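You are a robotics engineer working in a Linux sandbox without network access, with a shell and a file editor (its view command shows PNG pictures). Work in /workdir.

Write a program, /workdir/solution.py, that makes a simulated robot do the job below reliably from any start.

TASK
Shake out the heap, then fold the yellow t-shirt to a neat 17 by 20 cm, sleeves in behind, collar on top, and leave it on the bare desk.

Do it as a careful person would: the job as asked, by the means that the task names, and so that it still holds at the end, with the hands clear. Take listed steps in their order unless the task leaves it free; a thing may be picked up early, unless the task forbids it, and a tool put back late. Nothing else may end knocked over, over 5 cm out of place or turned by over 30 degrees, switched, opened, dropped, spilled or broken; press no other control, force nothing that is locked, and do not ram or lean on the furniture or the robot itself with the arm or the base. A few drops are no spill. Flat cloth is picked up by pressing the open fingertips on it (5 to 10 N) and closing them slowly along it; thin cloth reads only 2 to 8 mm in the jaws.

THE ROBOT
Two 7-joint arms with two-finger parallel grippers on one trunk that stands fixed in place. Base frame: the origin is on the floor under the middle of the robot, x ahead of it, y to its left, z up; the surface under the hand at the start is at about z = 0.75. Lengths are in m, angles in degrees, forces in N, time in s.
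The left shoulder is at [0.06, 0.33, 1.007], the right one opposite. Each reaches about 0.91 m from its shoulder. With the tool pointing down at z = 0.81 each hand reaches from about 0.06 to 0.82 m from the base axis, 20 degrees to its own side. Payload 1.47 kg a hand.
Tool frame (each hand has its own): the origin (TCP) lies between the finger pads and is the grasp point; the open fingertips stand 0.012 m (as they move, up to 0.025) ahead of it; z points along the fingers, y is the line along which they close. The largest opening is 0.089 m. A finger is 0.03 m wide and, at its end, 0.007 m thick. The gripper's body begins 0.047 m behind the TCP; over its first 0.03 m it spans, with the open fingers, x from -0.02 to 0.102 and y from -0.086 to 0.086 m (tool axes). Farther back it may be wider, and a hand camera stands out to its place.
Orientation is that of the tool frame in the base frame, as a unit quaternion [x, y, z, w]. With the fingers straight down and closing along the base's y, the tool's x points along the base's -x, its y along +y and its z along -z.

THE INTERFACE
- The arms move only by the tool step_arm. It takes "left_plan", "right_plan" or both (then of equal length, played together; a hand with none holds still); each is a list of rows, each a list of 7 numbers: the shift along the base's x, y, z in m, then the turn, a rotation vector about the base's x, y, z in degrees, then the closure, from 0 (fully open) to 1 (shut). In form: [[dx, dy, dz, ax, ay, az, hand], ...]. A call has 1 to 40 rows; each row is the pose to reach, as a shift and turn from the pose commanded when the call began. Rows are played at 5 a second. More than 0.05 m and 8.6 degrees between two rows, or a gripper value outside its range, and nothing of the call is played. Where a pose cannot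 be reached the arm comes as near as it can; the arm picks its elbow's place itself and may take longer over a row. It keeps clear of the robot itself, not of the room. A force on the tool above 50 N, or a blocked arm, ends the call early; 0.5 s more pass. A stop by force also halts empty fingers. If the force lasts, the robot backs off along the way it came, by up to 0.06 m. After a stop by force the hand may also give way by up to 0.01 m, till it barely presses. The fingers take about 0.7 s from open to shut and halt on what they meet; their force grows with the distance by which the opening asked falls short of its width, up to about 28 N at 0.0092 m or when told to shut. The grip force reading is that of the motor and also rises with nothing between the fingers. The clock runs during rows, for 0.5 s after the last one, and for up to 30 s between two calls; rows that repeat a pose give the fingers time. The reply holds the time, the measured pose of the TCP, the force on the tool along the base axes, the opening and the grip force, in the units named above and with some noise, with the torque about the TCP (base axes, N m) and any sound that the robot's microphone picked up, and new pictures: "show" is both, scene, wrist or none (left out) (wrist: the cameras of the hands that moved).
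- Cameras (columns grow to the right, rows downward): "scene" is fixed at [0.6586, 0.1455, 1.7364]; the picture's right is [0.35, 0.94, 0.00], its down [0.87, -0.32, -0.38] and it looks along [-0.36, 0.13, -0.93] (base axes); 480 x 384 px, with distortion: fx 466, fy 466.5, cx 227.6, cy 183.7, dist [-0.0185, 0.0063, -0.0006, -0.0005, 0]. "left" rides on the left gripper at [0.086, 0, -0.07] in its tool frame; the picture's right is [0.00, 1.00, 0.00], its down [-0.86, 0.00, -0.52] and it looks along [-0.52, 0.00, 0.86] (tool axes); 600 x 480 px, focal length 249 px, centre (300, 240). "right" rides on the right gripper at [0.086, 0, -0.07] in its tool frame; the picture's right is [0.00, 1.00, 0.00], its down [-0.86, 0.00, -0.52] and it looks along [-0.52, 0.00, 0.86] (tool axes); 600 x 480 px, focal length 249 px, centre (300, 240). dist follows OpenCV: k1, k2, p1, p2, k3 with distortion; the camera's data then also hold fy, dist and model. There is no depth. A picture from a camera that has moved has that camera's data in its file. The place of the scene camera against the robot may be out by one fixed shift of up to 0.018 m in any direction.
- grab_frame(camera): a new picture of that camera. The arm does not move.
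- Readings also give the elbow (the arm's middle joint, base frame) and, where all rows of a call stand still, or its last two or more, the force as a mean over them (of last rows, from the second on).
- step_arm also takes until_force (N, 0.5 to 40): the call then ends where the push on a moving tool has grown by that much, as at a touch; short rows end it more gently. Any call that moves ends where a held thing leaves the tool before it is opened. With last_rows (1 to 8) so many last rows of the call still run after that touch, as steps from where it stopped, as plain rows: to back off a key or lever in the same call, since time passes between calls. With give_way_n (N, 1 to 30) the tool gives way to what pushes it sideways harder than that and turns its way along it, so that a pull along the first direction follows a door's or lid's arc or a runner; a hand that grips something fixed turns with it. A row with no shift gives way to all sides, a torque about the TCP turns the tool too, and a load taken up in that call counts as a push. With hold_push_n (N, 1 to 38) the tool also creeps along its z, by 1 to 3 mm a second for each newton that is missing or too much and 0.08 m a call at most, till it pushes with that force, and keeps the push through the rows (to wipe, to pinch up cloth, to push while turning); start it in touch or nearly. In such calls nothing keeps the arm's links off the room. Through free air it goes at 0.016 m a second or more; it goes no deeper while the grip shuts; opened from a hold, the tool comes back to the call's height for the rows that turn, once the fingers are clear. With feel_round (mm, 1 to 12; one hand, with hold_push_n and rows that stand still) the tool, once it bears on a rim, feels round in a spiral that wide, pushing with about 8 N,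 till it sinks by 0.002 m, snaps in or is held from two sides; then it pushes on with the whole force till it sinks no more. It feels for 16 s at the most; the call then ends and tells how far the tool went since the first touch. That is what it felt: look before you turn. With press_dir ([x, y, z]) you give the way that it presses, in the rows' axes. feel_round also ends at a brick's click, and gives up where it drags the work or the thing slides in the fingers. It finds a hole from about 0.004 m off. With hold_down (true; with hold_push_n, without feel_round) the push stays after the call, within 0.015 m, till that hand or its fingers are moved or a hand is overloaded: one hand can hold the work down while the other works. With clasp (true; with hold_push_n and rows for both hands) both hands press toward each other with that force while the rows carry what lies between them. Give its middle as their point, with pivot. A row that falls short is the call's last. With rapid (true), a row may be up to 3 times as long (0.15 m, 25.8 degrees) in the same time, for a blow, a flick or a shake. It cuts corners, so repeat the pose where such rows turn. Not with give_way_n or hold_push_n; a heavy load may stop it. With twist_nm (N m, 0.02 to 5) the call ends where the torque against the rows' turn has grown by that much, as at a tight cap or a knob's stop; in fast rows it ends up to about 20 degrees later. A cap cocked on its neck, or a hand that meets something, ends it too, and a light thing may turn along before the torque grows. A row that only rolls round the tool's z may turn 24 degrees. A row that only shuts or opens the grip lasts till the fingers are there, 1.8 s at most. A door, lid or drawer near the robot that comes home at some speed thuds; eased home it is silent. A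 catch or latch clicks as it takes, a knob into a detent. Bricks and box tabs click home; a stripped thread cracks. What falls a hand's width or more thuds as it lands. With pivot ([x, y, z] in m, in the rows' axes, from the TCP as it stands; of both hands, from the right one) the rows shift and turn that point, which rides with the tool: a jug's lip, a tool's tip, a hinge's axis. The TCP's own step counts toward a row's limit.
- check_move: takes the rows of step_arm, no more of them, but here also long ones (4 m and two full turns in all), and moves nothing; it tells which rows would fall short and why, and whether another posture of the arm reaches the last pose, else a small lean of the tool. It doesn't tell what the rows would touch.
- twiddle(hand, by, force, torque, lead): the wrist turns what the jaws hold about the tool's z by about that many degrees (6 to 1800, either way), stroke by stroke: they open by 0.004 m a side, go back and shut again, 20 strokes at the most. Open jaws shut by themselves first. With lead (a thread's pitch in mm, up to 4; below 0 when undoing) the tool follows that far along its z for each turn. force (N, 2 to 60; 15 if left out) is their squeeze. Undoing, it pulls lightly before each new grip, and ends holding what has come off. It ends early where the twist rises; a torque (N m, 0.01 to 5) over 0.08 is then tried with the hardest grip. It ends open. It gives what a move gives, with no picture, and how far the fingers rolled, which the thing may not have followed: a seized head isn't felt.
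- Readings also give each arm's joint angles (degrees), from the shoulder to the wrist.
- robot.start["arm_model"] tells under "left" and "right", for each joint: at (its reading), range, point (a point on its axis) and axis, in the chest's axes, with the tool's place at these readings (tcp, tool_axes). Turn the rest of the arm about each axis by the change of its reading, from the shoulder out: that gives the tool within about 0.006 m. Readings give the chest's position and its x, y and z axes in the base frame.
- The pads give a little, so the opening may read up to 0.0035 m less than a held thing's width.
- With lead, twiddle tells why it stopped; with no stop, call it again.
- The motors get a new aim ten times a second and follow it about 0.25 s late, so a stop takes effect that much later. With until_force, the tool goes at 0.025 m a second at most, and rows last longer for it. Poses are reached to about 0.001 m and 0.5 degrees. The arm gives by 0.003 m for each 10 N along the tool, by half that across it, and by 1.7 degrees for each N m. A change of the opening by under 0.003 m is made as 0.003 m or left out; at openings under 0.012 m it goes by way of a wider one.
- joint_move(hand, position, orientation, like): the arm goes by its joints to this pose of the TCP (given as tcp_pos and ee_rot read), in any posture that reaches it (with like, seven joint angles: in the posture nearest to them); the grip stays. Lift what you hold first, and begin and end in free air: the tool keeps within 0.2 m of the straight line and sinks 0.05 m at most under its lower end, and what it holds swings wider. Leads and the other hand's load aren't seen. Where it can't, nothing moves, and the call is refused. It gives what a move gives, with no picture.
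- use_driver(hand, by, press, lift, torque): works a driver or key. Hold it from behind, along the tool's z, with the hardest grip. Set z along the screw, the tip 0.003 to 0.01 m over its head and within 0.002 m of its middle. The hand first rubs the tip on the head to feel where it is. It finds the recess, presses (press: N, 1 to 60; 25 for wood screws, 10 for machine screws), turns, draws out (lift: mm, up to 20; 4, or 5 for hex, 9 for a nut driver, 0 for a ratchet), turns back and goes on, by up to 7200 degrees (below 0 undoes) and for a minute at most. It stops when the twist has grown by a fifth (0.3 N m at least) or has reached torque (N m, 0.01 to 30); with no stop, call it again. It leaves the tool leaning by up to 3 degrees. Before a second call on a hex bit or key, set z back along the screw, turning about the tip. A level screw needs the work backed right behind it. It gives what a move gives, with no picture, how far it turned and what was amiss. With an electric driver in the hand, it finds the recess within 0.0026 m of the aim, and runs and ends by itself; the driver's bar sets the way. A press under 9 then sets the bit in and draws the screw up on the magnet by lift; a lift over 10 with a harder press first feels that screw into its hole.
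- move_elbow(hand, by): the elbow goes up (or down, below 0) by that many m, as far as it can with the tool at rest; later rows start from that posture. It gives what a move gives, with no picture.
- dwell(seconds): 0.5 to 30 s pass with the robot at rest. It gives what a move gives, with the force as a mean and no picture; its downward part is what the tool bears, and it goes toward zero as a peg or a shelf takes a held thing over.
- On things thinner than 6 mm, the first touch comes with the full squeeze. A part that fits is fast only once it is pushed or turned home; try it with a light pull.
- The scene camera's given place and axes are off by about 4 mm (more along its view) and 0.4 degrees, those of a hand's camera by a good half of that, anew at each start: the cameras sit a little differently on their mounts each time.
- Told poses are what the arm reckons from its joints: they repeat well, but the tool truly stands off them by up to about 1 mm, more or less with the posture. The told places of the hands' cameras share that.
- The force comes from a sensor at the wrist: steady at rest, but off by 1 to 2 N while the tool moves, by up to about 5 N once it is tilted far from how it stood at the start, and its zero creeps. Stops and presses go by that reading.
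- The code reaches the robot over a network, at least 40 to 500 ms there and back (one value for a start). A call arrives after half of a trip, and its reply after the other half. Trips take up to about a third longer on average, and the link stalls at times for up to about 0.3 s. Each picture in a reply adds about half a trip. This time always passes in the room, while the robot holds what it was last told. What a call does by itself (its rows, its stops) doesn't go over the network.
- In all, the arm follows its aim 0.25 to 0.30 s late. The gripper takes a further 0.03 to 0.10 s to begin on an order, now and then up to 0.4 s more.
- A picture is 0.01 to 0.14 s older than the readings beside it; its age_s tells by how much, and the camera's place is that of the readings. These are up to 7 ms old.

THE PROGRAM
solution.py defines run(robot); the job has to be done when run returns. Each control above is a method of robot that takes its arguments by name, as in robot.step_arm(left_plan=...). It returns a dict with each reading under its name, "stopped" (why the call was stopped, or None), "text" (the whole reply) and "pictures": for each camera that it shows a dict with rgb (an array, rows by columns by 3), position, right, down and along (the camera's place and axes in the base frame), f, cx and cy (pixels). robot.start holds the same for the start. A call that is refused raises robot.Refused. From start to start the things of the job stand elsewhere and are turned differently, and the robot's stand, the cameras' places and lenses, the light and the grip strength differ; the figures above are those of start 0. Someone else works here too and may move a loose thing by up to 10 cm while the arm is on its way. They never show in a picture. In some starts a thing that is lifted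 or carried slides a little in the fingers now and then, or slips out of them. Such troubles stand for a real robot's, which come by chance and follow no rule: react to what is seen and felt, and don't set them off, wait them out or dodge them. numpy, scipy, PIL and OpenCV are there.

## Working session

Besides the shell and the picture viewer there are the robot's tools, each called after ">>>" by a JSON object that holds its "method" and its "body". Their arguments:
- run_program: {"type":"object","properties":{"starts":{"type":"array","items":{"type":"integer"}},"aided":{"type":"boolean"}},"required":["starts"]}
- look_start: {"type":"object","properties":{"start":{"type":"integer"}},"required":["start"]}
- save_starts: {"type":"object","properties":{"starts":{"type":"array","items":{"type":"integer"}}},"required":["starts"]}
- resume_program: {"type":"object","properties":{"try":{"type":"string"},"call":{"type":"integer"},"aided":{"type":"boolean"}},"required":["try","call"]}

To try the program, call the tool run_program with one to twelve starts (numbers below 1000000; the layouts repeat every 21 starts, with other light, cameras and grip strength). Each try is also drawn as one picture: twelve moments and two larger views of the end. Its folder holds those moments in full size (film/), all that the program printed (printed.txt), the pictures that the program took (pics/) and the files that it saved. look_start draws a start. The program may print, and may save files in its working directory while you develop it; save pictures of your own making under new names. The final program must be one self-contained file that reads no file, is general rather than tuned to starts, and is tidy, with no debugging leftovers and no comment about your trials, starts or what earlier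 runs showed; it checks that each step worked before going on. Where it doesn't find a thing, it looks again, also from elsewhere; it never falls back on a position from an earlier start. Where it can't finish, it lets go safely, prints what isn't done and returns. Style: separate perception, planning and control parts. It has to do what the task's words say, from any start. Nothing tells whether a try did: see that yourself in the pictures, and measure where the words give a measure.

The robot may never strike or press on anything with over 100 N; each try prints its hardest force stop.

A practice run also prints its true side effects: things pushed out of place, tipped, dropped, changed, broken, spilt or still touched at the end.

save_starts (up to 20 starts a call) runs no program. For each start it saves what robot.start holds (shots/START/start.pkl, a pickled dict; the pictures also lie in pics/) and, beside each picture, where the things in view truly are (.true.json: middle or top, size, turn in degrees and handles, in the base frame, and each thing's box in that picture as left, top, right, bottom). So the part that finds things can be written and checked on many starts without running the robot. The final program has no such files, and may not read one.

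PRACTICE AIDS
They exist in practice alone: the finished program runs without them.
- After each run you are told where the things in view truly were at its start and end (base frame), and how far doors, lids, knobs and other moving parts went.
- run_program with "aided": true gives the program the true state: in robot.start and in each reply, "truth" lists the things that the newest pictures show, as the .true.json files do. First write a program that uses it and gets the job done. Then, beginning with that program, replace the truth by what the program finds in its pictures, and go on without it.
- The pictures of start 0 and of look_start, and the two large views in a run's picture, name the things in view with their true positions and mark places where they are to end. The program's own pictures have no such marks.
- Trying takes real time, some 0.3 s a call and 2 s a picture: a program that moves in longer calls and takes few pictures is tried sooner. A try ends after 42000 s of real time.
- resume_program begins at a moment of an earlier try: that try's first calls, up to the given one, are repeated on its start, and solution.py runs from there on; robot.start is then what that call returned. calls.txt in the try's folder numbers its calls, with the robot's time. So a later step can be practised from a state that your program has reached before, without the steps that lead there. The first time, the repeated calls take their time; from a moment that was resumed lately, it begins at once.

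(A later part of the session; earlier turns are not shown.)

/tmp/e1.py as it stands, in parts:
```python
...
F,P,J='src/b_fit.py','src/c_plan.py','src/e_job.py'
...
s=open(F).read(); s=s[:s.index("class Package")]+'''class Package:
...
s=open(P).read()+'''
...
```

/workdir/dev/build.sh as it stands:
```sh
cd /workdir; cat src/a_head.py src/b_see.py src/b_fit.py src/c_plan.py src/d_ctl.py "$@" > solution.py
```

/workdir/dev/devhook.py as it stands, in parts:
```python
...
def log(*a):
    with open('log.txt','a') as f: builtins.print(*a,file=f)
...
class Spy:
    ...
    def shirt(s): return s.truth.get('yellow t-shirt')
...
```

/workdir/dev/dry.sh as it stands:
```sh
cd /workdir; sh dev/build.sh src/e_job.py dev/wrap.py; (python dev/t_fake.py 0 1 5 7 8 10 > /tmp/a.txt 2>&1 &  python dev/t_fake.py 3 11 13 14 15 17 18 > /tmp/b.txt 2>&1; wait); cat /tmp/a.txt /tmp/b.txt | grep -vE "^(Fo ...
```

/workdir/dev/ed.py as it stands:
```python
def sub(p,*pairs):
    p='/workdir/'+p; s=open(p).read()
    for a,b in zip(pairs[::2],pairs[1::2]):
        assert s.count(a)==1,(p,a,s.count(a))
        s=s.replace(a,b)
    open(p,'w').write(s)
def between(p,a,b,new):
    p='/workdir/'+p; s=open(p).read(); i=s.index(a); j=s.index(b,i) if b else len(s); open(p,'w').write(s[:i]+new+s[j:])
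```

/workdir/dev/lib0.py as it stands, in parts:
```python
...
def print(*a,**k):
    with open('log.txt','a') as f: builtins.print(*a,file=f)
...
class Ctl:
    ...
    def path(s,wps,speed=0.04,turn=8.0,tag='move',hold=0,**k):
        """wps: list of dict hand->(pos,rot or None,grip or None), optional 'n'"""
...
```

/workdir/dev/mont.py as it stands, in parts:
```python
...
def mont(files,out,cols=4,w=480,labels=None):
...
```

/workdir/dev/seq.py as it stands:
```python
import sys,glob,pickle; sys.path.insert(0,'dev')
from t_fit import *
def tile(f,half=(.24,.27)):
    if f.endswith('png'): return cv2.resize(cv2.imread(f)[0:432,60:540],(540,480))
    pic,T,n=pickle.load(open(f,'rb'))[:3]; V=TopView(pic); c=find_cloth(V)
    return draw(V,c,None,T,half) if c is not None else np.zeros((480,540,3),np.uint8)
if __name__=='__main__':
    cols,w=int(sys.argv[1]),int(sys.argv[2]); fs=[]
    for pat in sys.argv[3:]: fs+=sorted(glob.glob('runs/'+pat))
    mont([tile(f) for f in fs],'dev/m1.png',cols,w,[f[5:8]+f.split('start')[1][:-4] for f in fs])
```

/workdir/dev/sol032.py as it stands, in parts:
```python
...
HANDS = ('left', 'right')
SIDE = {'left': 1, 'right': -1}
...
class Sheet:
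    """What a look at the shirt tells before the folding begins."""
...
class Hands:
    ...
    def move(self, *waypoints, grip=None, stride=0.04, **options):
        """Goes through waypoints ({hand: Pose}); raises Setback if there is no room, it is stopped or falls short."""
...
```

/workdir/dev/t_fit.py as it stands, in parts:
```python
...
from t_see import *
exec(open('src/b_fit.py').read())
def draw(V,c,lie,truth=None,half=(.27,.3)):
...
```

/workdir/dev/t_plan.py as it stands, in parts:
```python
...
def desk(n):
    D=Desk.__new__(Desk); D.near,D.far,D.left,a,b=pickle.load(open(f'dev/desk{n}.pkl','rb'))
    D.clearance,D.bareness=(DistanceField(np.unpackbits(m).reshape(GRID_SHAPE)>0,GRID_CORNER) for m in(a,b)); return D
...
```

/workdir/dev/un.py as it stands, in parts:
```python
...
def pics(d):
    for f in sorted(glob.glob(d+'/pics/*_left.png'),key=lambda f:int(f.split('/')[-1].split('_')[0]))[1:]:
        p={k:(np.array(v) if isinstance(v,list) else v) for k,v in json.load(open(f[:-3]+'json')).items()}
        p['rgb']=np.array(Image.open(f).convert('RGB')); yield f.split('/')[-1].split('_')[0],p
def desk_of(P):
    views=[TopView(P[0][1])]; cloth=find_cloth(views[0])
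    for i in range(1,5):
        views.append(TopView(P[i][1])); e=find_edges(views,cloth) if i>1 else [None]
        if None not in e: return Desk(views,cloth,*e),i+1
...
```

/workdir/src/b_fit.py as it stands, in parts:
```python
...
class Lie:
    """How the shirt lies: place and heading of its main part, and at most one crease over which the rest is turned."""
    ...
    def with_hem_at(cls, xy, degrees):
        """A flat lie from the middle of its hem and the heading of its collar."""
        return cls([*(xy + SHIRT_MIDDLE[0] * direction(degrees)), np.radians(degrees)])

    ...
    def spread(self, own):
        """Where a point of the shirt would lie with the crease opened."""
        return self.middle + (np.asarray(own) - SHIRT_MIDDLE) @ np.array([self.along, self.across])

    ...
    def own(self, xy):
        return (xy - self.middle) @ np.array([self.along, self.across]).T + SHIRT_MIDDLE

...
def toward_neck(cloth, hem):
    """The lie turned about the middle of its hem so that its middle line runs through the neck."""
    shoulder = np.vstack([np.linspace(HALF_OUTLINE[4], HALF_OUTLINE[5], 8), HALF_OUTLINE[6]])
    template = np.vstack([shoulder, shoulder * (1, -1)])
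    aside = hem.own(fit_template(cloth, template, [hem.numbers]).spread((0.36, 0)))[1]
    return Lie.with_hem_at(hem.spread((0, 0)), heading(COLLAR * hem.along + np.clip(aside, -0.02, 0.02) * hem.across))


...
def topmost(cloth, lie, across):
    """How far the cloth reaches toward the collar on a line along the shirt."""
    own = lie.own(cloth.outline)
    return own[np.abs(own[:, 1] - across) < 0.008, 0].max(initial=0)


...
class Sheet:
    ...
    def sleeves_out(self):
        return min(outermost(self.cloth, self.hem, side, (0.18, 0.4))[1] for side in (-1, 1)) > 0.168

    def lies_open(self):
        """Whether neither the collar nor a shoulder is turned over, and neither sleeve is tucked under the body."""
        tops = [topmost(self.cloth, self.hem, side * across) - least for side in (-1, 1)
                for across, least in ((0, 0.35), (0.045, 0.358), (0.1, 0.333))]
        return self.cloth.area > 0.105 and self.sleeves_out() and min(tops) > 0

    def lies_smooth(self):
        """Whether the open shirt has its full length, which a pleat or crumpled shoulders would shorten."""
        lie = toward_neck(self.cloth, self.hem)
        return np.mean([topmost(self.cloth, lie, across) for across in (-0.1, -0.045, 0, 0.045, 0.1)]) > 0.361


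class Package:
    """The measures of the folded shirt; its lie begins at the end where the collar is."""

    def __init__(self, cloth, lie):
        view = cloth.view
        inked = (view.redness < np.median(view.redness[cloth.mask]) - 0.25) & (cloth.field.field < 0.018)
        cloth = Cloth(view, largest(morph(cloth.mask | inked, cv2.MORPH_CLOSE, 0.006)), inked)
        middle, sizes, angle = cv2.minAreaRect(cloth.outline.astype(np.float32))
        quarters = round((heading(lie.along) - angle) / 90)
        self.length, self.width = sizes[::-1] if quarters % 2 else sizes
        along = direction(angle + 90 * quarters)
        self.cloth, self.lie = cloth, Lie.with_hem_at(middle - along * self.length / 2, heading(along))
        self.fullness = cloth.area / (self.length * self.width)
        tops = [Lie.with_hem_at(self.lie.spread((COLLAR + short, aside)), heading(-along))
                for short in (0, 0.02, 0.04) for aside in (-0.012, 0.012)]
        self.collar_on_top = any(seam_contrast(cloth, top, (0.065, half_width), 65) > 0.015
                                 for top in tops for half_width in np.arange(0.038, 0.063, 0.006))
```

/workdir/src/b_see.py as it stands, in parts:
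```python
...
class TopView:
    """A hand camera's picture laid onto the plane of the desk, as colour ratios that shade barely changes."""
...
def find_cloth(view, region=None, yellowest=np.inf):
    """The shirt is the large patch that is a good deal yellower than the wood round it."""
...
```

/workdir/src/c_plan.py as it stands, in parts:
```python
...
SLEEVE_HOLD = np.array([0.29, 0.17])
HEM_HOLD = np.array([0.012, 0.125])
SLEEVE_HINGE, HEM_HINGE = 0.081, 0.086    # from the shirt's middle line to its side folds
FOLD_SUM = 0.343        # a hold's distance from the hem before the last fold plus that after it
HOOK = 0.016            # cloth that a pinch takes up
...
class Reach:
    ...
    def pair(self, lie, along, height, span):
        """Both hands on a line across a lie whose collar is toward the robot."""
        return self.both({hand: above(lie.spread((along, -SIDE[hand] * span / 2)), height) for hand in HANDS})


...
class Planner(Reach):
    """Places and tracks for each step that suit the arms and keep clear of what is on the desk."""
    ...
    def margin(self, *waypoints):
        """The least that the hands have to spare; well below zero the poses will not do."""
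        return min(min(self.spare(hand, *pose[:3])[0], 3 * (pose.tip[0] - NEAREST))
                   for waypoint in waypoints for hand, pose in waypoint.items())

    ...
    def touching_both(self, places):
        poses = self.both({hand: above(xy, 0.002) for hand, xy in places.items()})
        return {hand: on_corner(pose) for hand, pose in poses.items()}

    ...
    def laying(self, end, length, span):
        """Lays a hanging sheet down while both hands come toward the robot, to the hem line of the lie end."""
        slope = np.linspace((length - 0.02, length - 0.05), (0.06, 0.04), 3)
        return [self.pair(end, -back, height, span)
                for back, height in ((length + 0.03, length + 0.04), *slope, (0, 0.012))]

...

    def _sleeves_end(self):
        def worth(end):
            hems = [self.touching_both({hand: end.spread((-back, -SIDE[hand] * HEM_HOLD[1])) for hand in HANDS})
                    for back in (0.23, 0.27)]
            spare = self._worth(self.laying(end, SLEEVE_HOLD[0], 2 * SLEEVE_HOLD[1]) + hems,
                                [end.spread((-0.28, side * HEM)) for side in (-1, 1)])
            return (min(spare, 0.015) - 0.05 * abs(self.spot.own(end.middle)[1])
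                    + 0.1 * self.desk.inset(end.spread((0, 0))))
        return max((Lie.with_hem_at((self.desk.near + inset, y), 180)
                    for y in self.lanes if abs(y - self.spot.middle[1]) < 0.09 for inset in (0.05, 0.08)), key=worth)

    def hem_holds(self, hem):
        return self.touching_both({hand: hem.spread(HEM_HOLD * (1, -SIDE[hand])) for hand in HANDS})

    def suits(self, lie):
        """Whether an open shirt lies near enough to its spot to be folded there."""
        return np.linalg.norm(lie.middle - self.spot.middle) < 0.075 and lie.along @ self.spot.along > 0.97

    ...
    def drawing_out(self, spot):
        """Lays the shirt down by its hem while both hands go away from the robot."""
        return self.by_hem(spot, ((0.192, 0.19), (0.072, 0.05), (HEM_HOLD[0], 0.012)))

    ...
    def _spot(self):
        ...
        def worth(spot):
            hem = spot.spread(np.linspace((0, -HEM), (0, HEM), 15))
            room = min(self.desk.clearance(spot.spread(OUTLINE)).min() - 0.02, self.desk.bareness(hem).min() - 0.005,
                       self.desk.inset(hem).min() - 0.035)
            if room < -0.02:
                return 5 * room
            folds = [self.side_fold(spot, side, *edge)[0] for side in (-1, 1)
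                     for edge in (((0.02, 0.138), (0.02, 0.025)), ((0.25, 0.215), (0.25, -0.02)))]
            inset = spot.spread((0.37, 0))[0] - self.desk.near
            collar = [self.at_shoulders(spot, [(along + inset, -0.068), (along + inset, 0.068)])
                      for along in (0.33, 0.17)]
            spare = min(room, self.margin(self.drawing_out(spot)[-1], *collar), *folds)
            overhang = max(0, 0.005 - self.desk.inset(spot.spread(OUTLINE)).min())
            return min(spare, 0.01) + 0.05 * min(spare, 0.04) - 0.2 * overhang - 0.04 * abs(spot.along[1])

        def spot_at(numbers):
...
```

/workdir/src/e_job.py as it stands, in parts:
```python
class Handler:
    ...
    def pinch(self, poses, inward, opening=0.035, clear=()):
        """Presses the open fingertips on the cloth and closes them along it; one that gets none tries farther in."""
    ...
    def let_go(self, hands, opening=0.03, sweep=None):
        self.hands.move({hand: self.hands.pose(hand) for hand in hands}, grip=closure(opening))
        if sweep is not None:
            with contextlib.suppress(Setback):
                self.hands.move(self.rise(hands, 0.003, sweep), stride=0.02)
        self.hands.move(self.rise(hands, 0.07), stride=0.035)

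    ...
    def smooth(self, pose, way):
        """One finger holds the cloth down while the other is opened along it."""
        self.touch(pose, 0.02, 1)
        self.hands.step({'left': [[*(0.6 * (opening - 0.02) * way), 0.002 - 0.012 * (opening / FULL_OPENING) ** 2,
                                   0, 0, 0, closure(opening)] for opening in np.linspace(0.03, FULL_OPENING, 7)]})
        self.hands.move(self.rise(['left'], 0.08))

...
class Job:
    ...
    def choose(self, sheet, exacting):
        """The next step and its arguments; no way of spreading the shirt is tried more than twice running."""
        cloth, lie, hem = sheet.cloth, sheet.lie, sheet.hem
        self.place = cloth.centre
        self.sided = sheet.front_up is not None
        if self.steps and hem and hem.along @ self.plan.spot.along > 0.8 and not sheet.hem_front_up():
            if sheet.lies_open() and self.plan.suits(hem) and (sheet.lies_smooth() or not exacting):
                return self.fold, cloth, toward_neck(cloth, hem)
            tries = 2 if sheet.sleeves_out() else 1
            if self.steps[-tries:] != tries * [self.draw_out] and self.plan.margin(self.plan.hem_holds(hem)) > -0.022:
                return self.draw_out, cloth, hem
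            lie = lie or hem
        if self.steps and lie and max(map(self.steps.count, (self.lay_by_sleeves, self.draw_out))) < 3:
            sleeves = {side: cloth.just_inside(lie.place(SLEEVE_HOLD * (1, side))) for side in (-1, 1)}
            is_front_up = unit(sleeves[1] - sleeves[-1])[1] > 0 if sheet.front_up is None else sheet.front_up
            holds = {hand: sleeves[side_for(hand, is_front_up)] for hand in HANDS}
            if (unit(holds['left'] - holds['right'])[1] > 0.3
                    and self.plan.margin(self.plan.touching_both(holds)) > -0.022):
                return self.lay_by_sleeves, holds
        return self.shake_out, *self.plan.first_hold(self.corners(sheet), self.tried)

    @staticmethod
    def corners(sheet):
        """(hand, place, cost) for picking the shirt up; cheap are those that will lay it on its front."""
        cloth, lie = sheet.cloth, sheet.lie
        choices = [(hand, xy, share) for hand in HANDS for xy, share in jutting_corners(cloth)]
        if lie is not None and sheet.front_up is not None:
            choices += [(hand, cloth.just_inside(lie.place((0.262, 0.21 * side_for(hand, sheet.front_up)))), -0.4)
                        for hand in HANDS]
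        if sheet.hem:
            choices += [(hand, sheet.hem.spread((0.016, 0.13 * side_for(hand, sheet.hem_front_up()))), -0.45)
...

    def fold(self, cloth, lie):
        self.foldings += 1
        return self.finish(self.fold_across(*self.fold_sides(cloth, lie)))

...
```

View /workdir/dev/m_696.png

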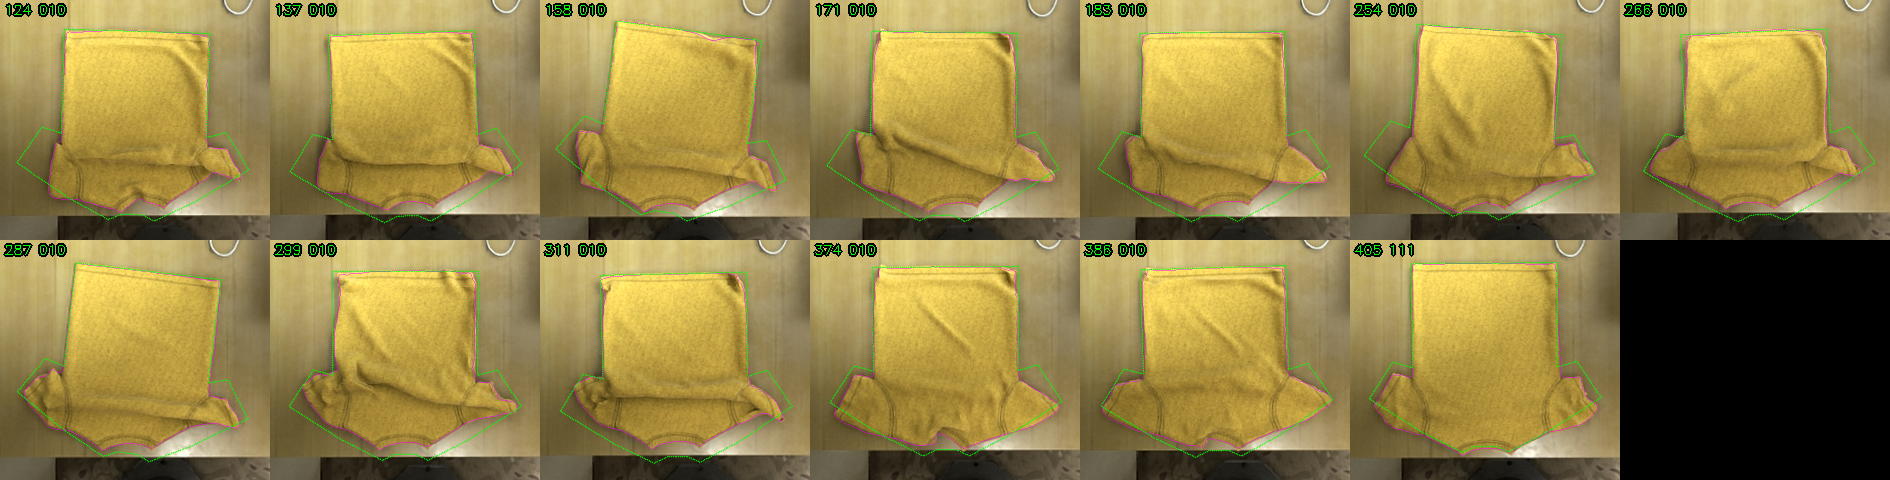

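```bash
cd /workdir && cat dev/devhook.py dev/variants.py
```

```text
import time,os,pickle,traceback,builtins,numpy as np
T0=time.time()
def log(*a):
    with open('log.txt','a') as f: builtins.print(*a,file=f)
def startno(): return int(os.getcwd().split('start')[-1].split('_')[0])
def runno(): return int(os.path.basename(os.getcwd()).split('_')[0])
class Spy:
    """wraps robot, logs every call"""
    def __init__(s,r): s._r=r; s.start=r.start; s.Refused=r.Refused; s.truth={}; s.n=0; s._see(r.start)
    def _see(s,r):
        for t in r.get('truth') or []: s.truth[t['name']]=t
    @property
    def shirt(s): return s.truth.get('yellow t-shirt')
    def __getattr__(s,k):
        f=getattr(s._r,k)
        def g(**kw):
            r=f(**kw); s.n+=1; s._see(r)
            who=[x.name for x in traceback.extract_stack()[:-1] if x.filename.endswith('solution.py') or 'exp' in x.filename]
            if 'left_tcp_pos' in r and k!='grab_frame':
                log(f"#{s.n} [{time.time()-T0:.0f}] t={r['time_s']} {'/'.join(who[-4:-1])}",*[f"{h[0]}:{r[h+'_tcp_pos']} F{r[h+'_wrist_force']} w{r[h+'_gripper_width']} g{r[h+'_grip_force']} q{[round(x) for x in r[h+'_joint angles']]}" for h in ('left','right') if h+'_plan' in kw or kw.get('hand')==h])
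                ex=[l for l in r['text'].split('\n') if l.strip() and not l.startswith(('left_','right_','chest','time_s','left joints','right joints','hardest press','stops so far')) and 'as much as was asked' not in l]
                if ex: log('   TEXT',[e[:300] for e in ex])
            else:
                log(f"#{s.n} {k} {kw.get('camera')}")
            return r
        return g
def guard(f,robot):
    try: f(Spy(robot))
    except Exception: log(traceback.format_exc()); builtins.print('EXC',traceback.format_exc().strip().split('\n')[-1][:150])
CEN={0:(.515,.094),1:(.515,-.106),2:(.515,-.106),5:(.465,.244),7:(.615,.094),8:(.415,.194),10:(.715,-.106),11:(.515,.294),13:(.565,.144),14:(.515,-.006),15:(.565,-.056),16:(.565,-.056),17:(.665,-.056),18:(.565,-.106)}
def known_desk(G,n=None):
    cx,cy=CEN.get((startno() if n is None else n)%21,(.665,-.156)); D=G['Desk'].__new__(G['Desk']); D.near,D.far,D.left=cx-.223,cx+.223,cy+.64
    x,y=np.moveaxis(G['to_desk'](np.moveaxis(np.indices(G['GRID_SHAPE']),0,-1)),-1,0); u,v=x-D.near,y-cy
    D.surround=(x>D.near-.07)&(x<D.far+.02)&(y<D.left)
    t=(y>D.left)|(v<-.4)|((u>.285)&(v<-.08)); D.clearance=G['DistanceField'](t,G['GRID_CORNER'])
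    D.bareness=G['DistanceField'](t|((np.hypot(u-.425,v-.095)<.035)&(u<.44)),G['GRID_CORNER']); return D
class TimeUp(BaseException): pass
def wrap(G,run,robot):
    S=Spy(robot); st=dict(k=0,tag='survey'); Job,Handler,Hands=G['Job'],G['Handler'],G['Hands']
    import importlib,variants; importlib.reload(variants); log('VARIANT',variants.setup(G,startno(),runno()))
    if not hasattr(Hands,'_pic'):
        Hands._pic=Hands.picture; Job._orig={n:getattr(Job,n) for n in ('shake_out','lay_by_sleeves','draw_out','fold','fold_flap','fold_across','choose','fault_of')}
    def picture(self,hand):
        p=Hands._pic(self,hand); st['k']+=1
        pickle.dump((p,S.shirt,S.n),open(f"look{st['k']:02d}_{st['tag']}.pkl",'wb')); log('LOOK',st['k'],st['tag'],'call',S.n); return p
    Hands.picture=picture
    def patch(n):
        f=Job._orig[n]
        def g(self,*a):
            t=self.hands.reading['time_s']
            if n=='choose':
                s=a[0]; log('SHEET a%.0f'%(s.cloth.area*1e3),'lie',s.lie and round(s.lie.error*1e3,1),'hem',s.hem and round(s.hem.error*1e3,1),'front',s.front_up,'print %.0f'%(len(s.cloth.print_points)*.04))
                if t-robot.start['time_s']>variants.LIMIT: raise TimeUp
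            elif n=='fold_across':
                c,l=a; o=l.own(c.points); log('NOTE edges',*[ '/'.join('%.0f'%(1e3*x) for x in np.percentile(o[np.abs(o[:,0]-q)<.004,1],[0,100])) for q in np.arange(.02,.33,.05)]); log('STEP',n,t); st['tag']='X'
            elif n=='fault_of':
                log('PACKAGE',*['%s=%.3f'%(k[:4],v) for k,v in vars(a[0]).items() if k not in ('cloth','lie')])
            else:
                log('STEP',n,t,*[x for x in a if isinstance(x,(str,int))],*[np.round(x,3) for x in a if type(x)==tuple]); st['tag']={'shake_out':'S1','lay_by_sleeves':'S2','draw_out':'S3','fold':'F','fold_flap':'F','fold_across':'X'}[n]
            r=f(self,*a)
            if n=='fault_of': log('FAULT',r,t)
            return r
        setattr(Job,n,g)
    for n in Job._orig: patch(n)
    if robot.start['time_s']>1:
        G.setdefault('_survey',G['survey']); G['survey']=lambda hands:(known_desk(G),type('C',(),dict(centre=None)))
        if not hasattr(Job,'_init'): Job._init=Job.__init__
        def init(self,r):
            Job._init(self,r); self.place=self.plan.spot.middle; self.steps=[self.shake_out]; variants.resumed(G,self,runno())
        Job.__init__=init
    def quiet(*a):
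        if str(a[0]).startswith('NOTE'): return log(*a)
        log('PRINT',*a)
        if not str(a[0]).startswith('Setback'): builtins.print(*a)
    G['print']=quiet
    try: run(S)
    except TimeUp: log('TIMEUP'); builtins.print('time up')
    except Exception: log(traceback.format_exc()); builtins.print('EXC',traceback.format_exc().strip().split('\n')[-1][:150])
import numpy as np
from devhook import log
LIMIT=800
def setup(G,n,run):
    Job=G['Job']
    if run==30 and n in (651,654,665) and not hasattr(Job,'_fo'):
        Job._fo=Job.fault_of
        Job.fault_of=lambda s,p: Job._fo(s,p) or ('forced' if s.foldings==1 else None)
    return run
def resumed(G,job,run):
    pass
```

```bash
cd /workdir && cp -r src dev/src_032 && PYTHONPATH=dev python - <<'E'
from ed import *
between('src/b_fit.py','    def lies_smooth(self):','class Package:','''    def length(self):
        """From the hem to the shoulders and the collar; a pleat or a collar that is turned over shortens it."""
        lie = toward_neck(self.cloth, self.hem)
        return np.mean([topmost(self.cloth, lie, across) for across in (-0.1, -0.045, 0, 0.045, 0.1)])


''')
sub('src/c_plan.py',
'HEM_HOLD = np.array([0.012, 0.125])\n','HEM_HOLD = np.array([0.012, 0.125])\nSHOULDER_HOLD = np.array([0.326, 0.115])\n',
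'''            return (min(spare, 0.015) - 0.05 * abs(self.spot.own(end.middle)[1])
                    + 0.1 * self.desk.inset(end.spread((0, 0))))
        return max((Lie.with_hem_at((self.desk.near + inset, y), 180)
                    for y in self.lanes if abs(y - self.spot.middle[1]) < 0.09 for inset in (0.05, 0.08)), key=worth)
''','''            return min(spare, 0.015) - 0.05 * abs(self.spot.own(end.middle)[1])
        inset = np.clip(self.desk.inset(self.spot.spread((SLEEVE_HOLD[0] + 0.03, 0))), 0.045, 0.08)
        return max((Lie.with_hem_at((self.desk.near + inset, y), 180)
                    for y in self.lanes if abs(y - self.spot.middle[1]) < 0.06), key=worth)
''',
'''    def _sleeves_end(self):
''','''    def _sleeves_end(self):
        """Where the sleeves are laid down: short of the spot, so that drawing the shirt there pulls it smooth."""
''',
'''            return min(spare, 0.01) + 0.05 * min(spare, 0.04) - 0.2 * overhang - 0.04 * abs(spot.along[1])
''','''            return (min(spare, 0.01) + 0.05 * min(spare, 0.04) - 0.2 * overhang - max(0, overhang - 0.035)
                    - 0.04 * abs(spot.along[1]))
''',
'''    def suits(self, lie):''','''    def shoulder_holds(self, cloth, hem):
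        lines = {hand: -SIDE[hand] * SHOULDER_HOLD[1] for hand in HANDS}
        return self.touching_both({hand: hem.spread((topmost(cloth, hem, across) - 0.02, across))
                                   for hand, across in lines.items()})

    def pulling_smooth(self, hem):
        """Lifts the shoulders a little and takes them just past their places on a flat shirt."""
        return [self.pair(hem, SHOULDER_HOLD[0] + past, height, 2 * SHOULDER_HOLD[1] + 0.005)
                for past, height in ((-0.01, 0.06), (0.01, 0.04), (0.018, 0.012))]

    def suits(self, lie):''')
sub('src/e_job.py',
'''            if sheet.lies_open() and self.plan.suits(hem) and (sheet.lies_smooth() or not exacting):
                return self.fold, cloth, toward_neck(cloth, hem)
            tries = 2 if sheet.sleeves_out() else 1
            if self.steps[-tries:] != tries * [self.draw_out] and self.plan.margin(self.plan.hem_holds(hem)) > -0.022:
                return self.draw_out, cloth, hem
            lie = lie or hem
''','''            flat = sheet.lies_open() and (sheet.length() > 0.361 or not exacting)
            if flat and self.plan.suits(hem):
                return self.fold, cloth, toward_neck(cloth, hem)
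            step = self.smoothing(sheet, flat)
            if step:
                return step, cloth, hem
            lie = lie or hem
''',
'''    @staticmethod
    def corners(sheet):''','''    def smoothing(self, sheet, flat):
        """For a shirt on its front: the hem and the shoulders are pulled in turn, three times at the most."""
        pulls = {self.draw_out: self.plan.hem_holds(sheet.hem),
                 self.pull_shoulders: self.plan.shoulder_holds(sheet.cloth, sheet.hem)}
        if all(step in pulls for step in self.steps[-3 if sheet.sleeves_out() else -2:]):
            return None
        by_hem = self.steps[-1] != self.draw_out if self.steps[-1] in pulls else flat or sheet.length() < 0.33
        step = self.draw_out if by_hem else self.pull_shoulders
        return step if self.plan.margin(pulls[step]) > -0.022 else None

    @staticmethod
    def corners(sheet):''',
'''    def fold(self, cloth, lie):''','''    def pull_shoulders(self, cloth, hem):
        """Pulls a pleat out of the back."""
        self.handler.pinch(self.plan.shoulder_holds(cloth, hem), hem.middle, 0.03)
        self.hands.move(*self.plan.pulling_smooth(hem), stride=0.03)
        self.handler.let_go(HANDS)
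        return 'the shirt is not folded'

    def fold(self, cloth, lie):''',
'; no way of spreading the shirt is tried more than twice running."""','; where spreading the shirt leads nowhere, it is shaken out anew."""')
E
cat > dev/variants.py <<'E'
import numpy as np
from devhook import log,TimeUp
LIMIT=800
def setup(G,n,run):
    Job=G['Job']
    if run==33 and not hasattr(Job,'_ch'):
        Job._ch=Job.choose
        def choose(s,sheet,e):
            r=Job._ch(s,sheet,e); t=s.hands.reading['time_s']
            if sheet.hem: log('NOTE len %.0f hem-near %.0f'%(1e3*sheet.length(),1e3*(sheet.hem.spread((0,0))[0]-s.plan.desk.near)),'FLAT' if r[0]==s.fold else '')
            if r[0]==s.fold:
                if s.pull_shoulders in s.steps or t>205: raise TimeUp
                return (s.pull_shoulders if s.steps.count(s.draw_out)>1 else s.draw_out),sheet.cloth,sheet.hem
            if t>(125 if r[0]==s.shake_out else 195 if r[0]==s.lay_by_sleeves else 235): raise TimeUp
            return r
        Job.choose=choose
    return run
def resumed(G,job,run):
    pass
E
timeout 550 sh dev/dry.sh; cat > dev/un6.py <<'E'
import sys; sys.path[:0]=['.','dev']
from un import *
for r in sys.argv[1:]:
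    d=glob.glob('runs/*'+r)[-1]; P=list(pics(d)); desk,k=desk_of(P); p=Planner(desk); spot=p.spot; e=p.sleeves_end
    print(r,int(r)%21,'hem-near %.3f y %.3f'%(spot.spread((0,0))[0]-desk.near,spot.middle[1]),'end inset %.3f aside %.3f'%(desk.inset(e.spread((0,0))),e.middle[1]-spot.middle[1]),'lay %.3f draw %.3f pull %.3f'%(p.margin(*p.laying(e,.29,.34)),p.margin(*p.drawing_out(spot)),p.margin(*p.pulling_smooth(spot))),[(round(q.yaw),q.tilt) for q in p.pulling_smooth(spot)[-1].values()])
E
(python dev/un6.py 693 694 696 698 700 > /tmp/a.txt & python dev/un6.py 701 703 704 683 685 > /tmp/b.txt; wait); cat /tmp/a.txt /tmp/b.txt
```

```text
0 sim 820 cpu 16 [] retwists 6 (65, 190, 'fold_flap/pinch/travel', 11) (22, 68, 'shake_out/lay', -8) (34, 19) (35, 22)
1 sim 823 cpu 16 [] retwists 9 (17, 147, 'fold_sides/fold_flap/lay_over', -34) (37, 70, 'shake_out/lay', -6) (41, 10) (49, 13)
5 sim 857 cpu 16 [] retwists 13 (57, 197, 'fold_flap/pinch/travel', 21) (21, 73, 'shake_out/lay', -6) (34, 19) (41, 13)
7 sim 835 cpu 15 [] retwists 9 (57, 192, 'fold_flap/pinch/travel', 25) (31, 68, 'shake_out/lay', -5) (34, 23) (53, 9)
8 sim 853 cpu 16 [] retwists 10 (76, 15, 'shake_out/pinch/travel', 26) (16, 74, 'shake_out/lay', -8) (29, 20) (65, 16)
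10 sim 844 cpu 18 [] retwists 7 (34, 771, 'shake_out/lay', 20) (51, 67, 'shake_out/lay', 15) (49, 25) (49, 13)
3 sim 824 cpu 16 [] retwists 8 (6, 0, '__init__/survey/raise_straight', -24) (26, 68, 'shake_out/lay', 14) (57, 20) (43, 24)
11 sim 814 cpu 16 [] retwists 7 (40, 198, 'fold_flap/pinch/travel', 10) (18, 136, 'draw_out', -16) (27, 22) (62, 5)
13 sim 834 cpu 16 [] retwists 7 (51, 190, 'fold_flap/pinch/travel', 4) (30, 68, 'shake_out/lay', -4) (38, 21) (49, 13)
14 sim 816 cpu 15 [] retwists 6 (38, 142, 'fold_flap/pinch/travel', -19) (29, 68, 'shake_out/lay', -5) (36, 22) (38, 20)
15 sim 821 cpu 15 [] retwists 9 (46, 140, 'fold_flap/pinch/travel', -1) (23, 70, 'shake_out/lay', -6) (40, 24) (51, 22)
17 sim 825 cpu 17 [] retwists 7 (56, 0, '__init__/survey/raise_straight', -41) (25, 68, 'shake_out/lay', 18) (44, 30) (55, 14)
18 sim 810 cpu 16 [] retwists 6 (6, 0, '__init__/survey/raise_straight', -27) (36, 65, 'shake_out/lay', 25) (48, 23) (48, 21)
693 0 hem-near 0.383 y 0.313 end inset 0.063 aside 0.005 lay 0.015 draw 0.018 pull 0.018 [(23, np.float64(0.0)), (61, np.float64(0.0))]
694 1 hem-near 0.384 y 0.114 end inset 0.064 aside 0.004 lay 0.022 draw 0.026 pull 0.016 [(-4, np.float64(0.0)), (34, np.float64(0.0))]
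696 3 hem-near 0.379 y 0.151 end inset 0.059 aside 0.039 lay 0.015 draw 0.017 pull 0.045 [(-3, np.float64(0.0)), (35, np.float64(0.0))]
698 5 hem-near 0.382 y 0.434 end inset 0.062 aside 0.004 lay 0.015 draw 0.011 pull 0.017 [(45, np.float64(0.0)), (71, np.float64(0.0))]
700 7 hem-near 0.375 y 0.278 end inset 0.055 aside -0.004 lay 0.016 draw 0.010 pull 0.040 [(14, np.float64(0.0)), (51, np.float64(0.0))]
701 8 hem-near 0.382 y 0.409 end inset 0.062 aside -0.025 lay 0.015 draw 0.016 pull 0.015 [(49, np.float64(-5.0)), (75, np.float64(0.0))]
703 10 hem-near 0.383 y 0.153 end inset 0.063 aside -0.033 lay 0.018 draw 0.002 pull 0.050 [(-2, np.float64(0.0)), (35, np.float64(0.0))]
704 11 hem-near 0.368 y 0.499 end inset 0.051 aside -0.017 lay 0.011 draw -0.011 pull 0.019 [(48, np.float64(0.0)), (72, np.float64(20.0))]
683 11 hem-near 0.349 y 0.479 end inset 0.045 aside -0.003 lay 0.011 draw -0.010 pull 0.016 [(48, np.float64(0.0)), (71, np.float64(10.0))]
685 13 hem-near 0.370 y 0.350 end inset 0.050 aside -0.000 lay 0.018 draw 0.010 pull 0.039 [(24, np.float64(0.0)), (61, np.float64(0.0))]
```

```bash
cd /workdir && cat > dev/un7.py <<'E'
import sys; sys.path[:0]=['.','dev']
from un import *
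ims=[];L=[]
for a in sys.argv[3:]:
    r,ns=a.split(':'); P=dict(pics(glob.glob('runs/*'+r)[-1]))
    for n in ns.split(','):
        v=TopView(P[n]); c=find_cloth(v)
        ims.append(draw(v,c,None,None,(.23,.2)) if c else cv2.resize(P[n]['rgb'][:,:,::-1],(400,460))); L.append(r+' '+n)
mont(ims,'dev/m1.png',int(sys.argv[1]),int(sys.argv[2]),L)
E
ls runs/032_start698/pics/*left.png runs/032_start700/pics/*left.png | sed 's/.*pics.//;s/_left.png//' | tr '\n' ' '; python dev/un7.py 9 210 695:090,103,115,128,142,151,160,168,200,324,334,345,358,370,379,387,394,424,515,527,538,548,560,569,576,605,611
```

```text
000 005 008 010 013 057 080 101 114 126 137 149 151 158 168 177 208 210 240 261 279 294 307 327 339 350 360 371 381 388 390 399 408 437 000 005 007 010 013 055 077 091 103 116 128 139 146 155 165 196 198 228 249 261 271 282 293 303 310 318 326 356 
```

View /workdir/dev/m1.png

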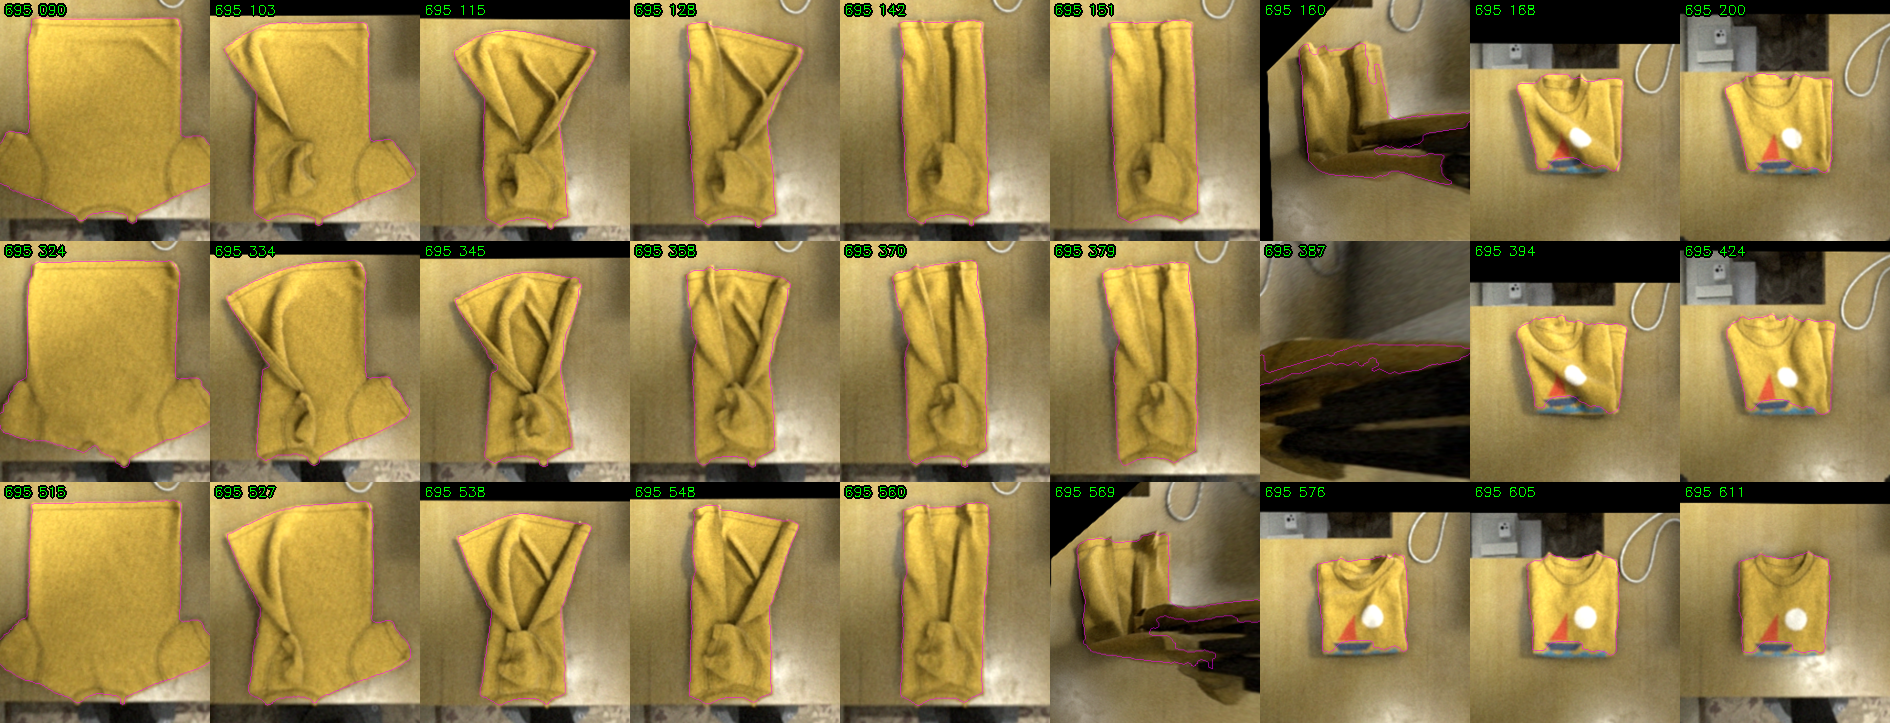

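```bash
cd /workdir && for d in runs/031_*; do echo ${d##*start} $(grep -E "fold_across/lay_over" $d/log.txt | grep -oE " w[0-9.]+ g[0-9.]+" | tr -d '\n'); done; python dev/un7.py 9 210 698:101,114,126,137,151,158,168,177,210 698:327,339,350,360,371,381,390,408,437 700:091,103,116,128,139,146,155,165,198
```

```text
672 w0.0023 g4.2 w0.004 g25.0
673 w0.0067 g18.0 w0.003 g27.6
675 w0.004 g27.9 w0.004 g28.1
677 w0.0039 g6.5 w0.0036 g10.9
679 w0.004 g24.8 w0.0047 g6.1
680 w0.0039 g24.5 w0.0037 g25.0
682 w0.004 g28.3 w0.0043 g27.6
683 w0.0036 g6.9 w0.0032 g6.7
685 w0.0036 g8.2 w0.004 g26.6
686 w0.0044 g4.4 w0.0036 g28.0
689 w0.0041 g7.7 w0.0029 g5.2
690 w0.0043 g8.7 w0.0041 g6.5
```

View /workdir/dev/m1.png

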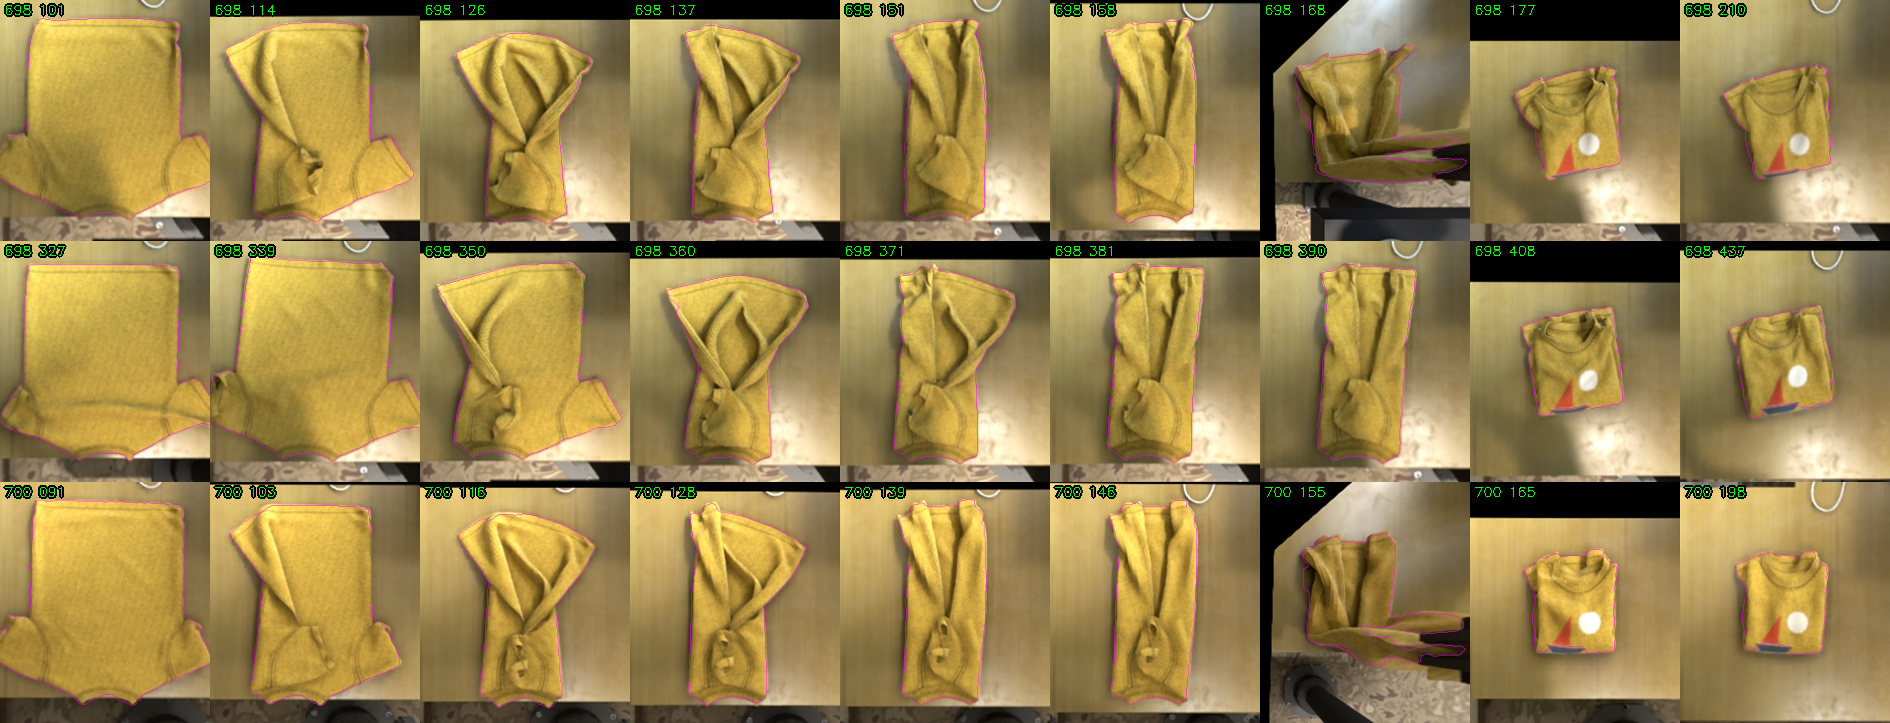

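```bash
cd /workdir && sed -i "s/('shake_out','lay_by_sleeves','draw_out','fold',/('shake_out','lay_by_sleeves','draw_out','pull_shoulders','fold',/; s/'draw_out':'S3','fold':'F'/'draw_out':'S3','pull_shoulders':'S4','fold':'F'/" dev/devhook.py && grep -c pull_shoulders dev/devhook.py && sed -i "s/'draw_out':'S3',/'draw_out':'S3','pull_shoulders':'TUG',/" dev/story.py && sh dev/build.sh src/e_job.py dev/wrap.py && cat > dev/un8.py <<'E'
import sys; sys.path[:0]=['.','dev']
from un import *
for r,ns in (('703','095 109 253 341 629'),('696','124 158 374'),('704','122 455')):
    P=list(pics(glob.glob('runs/032*'+r)[-1])); desk,k=desk_of(P); j=Job.__new__(Job); j.plan=Planner(desk); j.tried=[]; P=dict(P)
    for n in ns.split():
        s=Sheet(find_cloth(TopView(P[n]),desk.surround),False); o=[]
        for st in ([],[j.draw_out],[j.draw_out,j.pull_shoulders],[j.draw_out,j.pull_shoulders,j.draw_out]):
            j.steps=[j.shake_out,j.lay_by_sleeves]+st; o.append(j.choose(s,True)[0].__name__)
        j.steps=[j.shake_out]; o.append(j.choose(s,True)[0].__name__)
        print(r,n,round(s.length()*1e3),o)
E
python dev/un8.py
```

```text
2
703 095 281 ['draw_out', 'pull_shoulders', 'draw_out', 'lay_by_sleeves', 'draw_out']
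703 109 331 ['pull_shoulders', 'pull_shoulders', 'draw_out', 'lay_by_sleeves', 'pull_shoulders']
703 253 363 ['draw_out', 'pull_shoulders', 'draw_out', 'lay_by_sleeves', 'draw_out']
703 341 352 ['pull_shoulders', 'pull_shoulders', 'draw_out', 'lay_by_sleeves', 'pull_shoulders']
703 629 332 ['pull_shoulders', 'pull_shoulders', 'draw_out', 'lay_by_sleeves', 'pull_shoulders']
696 124 343 ['pull_shoulders', 'pull_shoulders', 'draw_out', 'lay_by_sleeves', 'pull_shoulders']
696 158 348 ['pull_shoulders', 'pull_shoulders', 'draw_out', 'lay_by_sleeves', 'pull_shoulders']
696 374 350 ['pull_shoulders', 'pull_shoulders', 'draw_out', 'lay_by_sleeves', 'pull_shoulders']
704 122 316 ['draw_out', 'pull_shoulders', 'draw_out', 'lay_by_sleeves', 'draw_out']
704 455 349 ['pull_shoulders', 'pull_shoulders', 'lay_by_sleeves', 'lay_by_sleeves', 'pull_shoulders']
```

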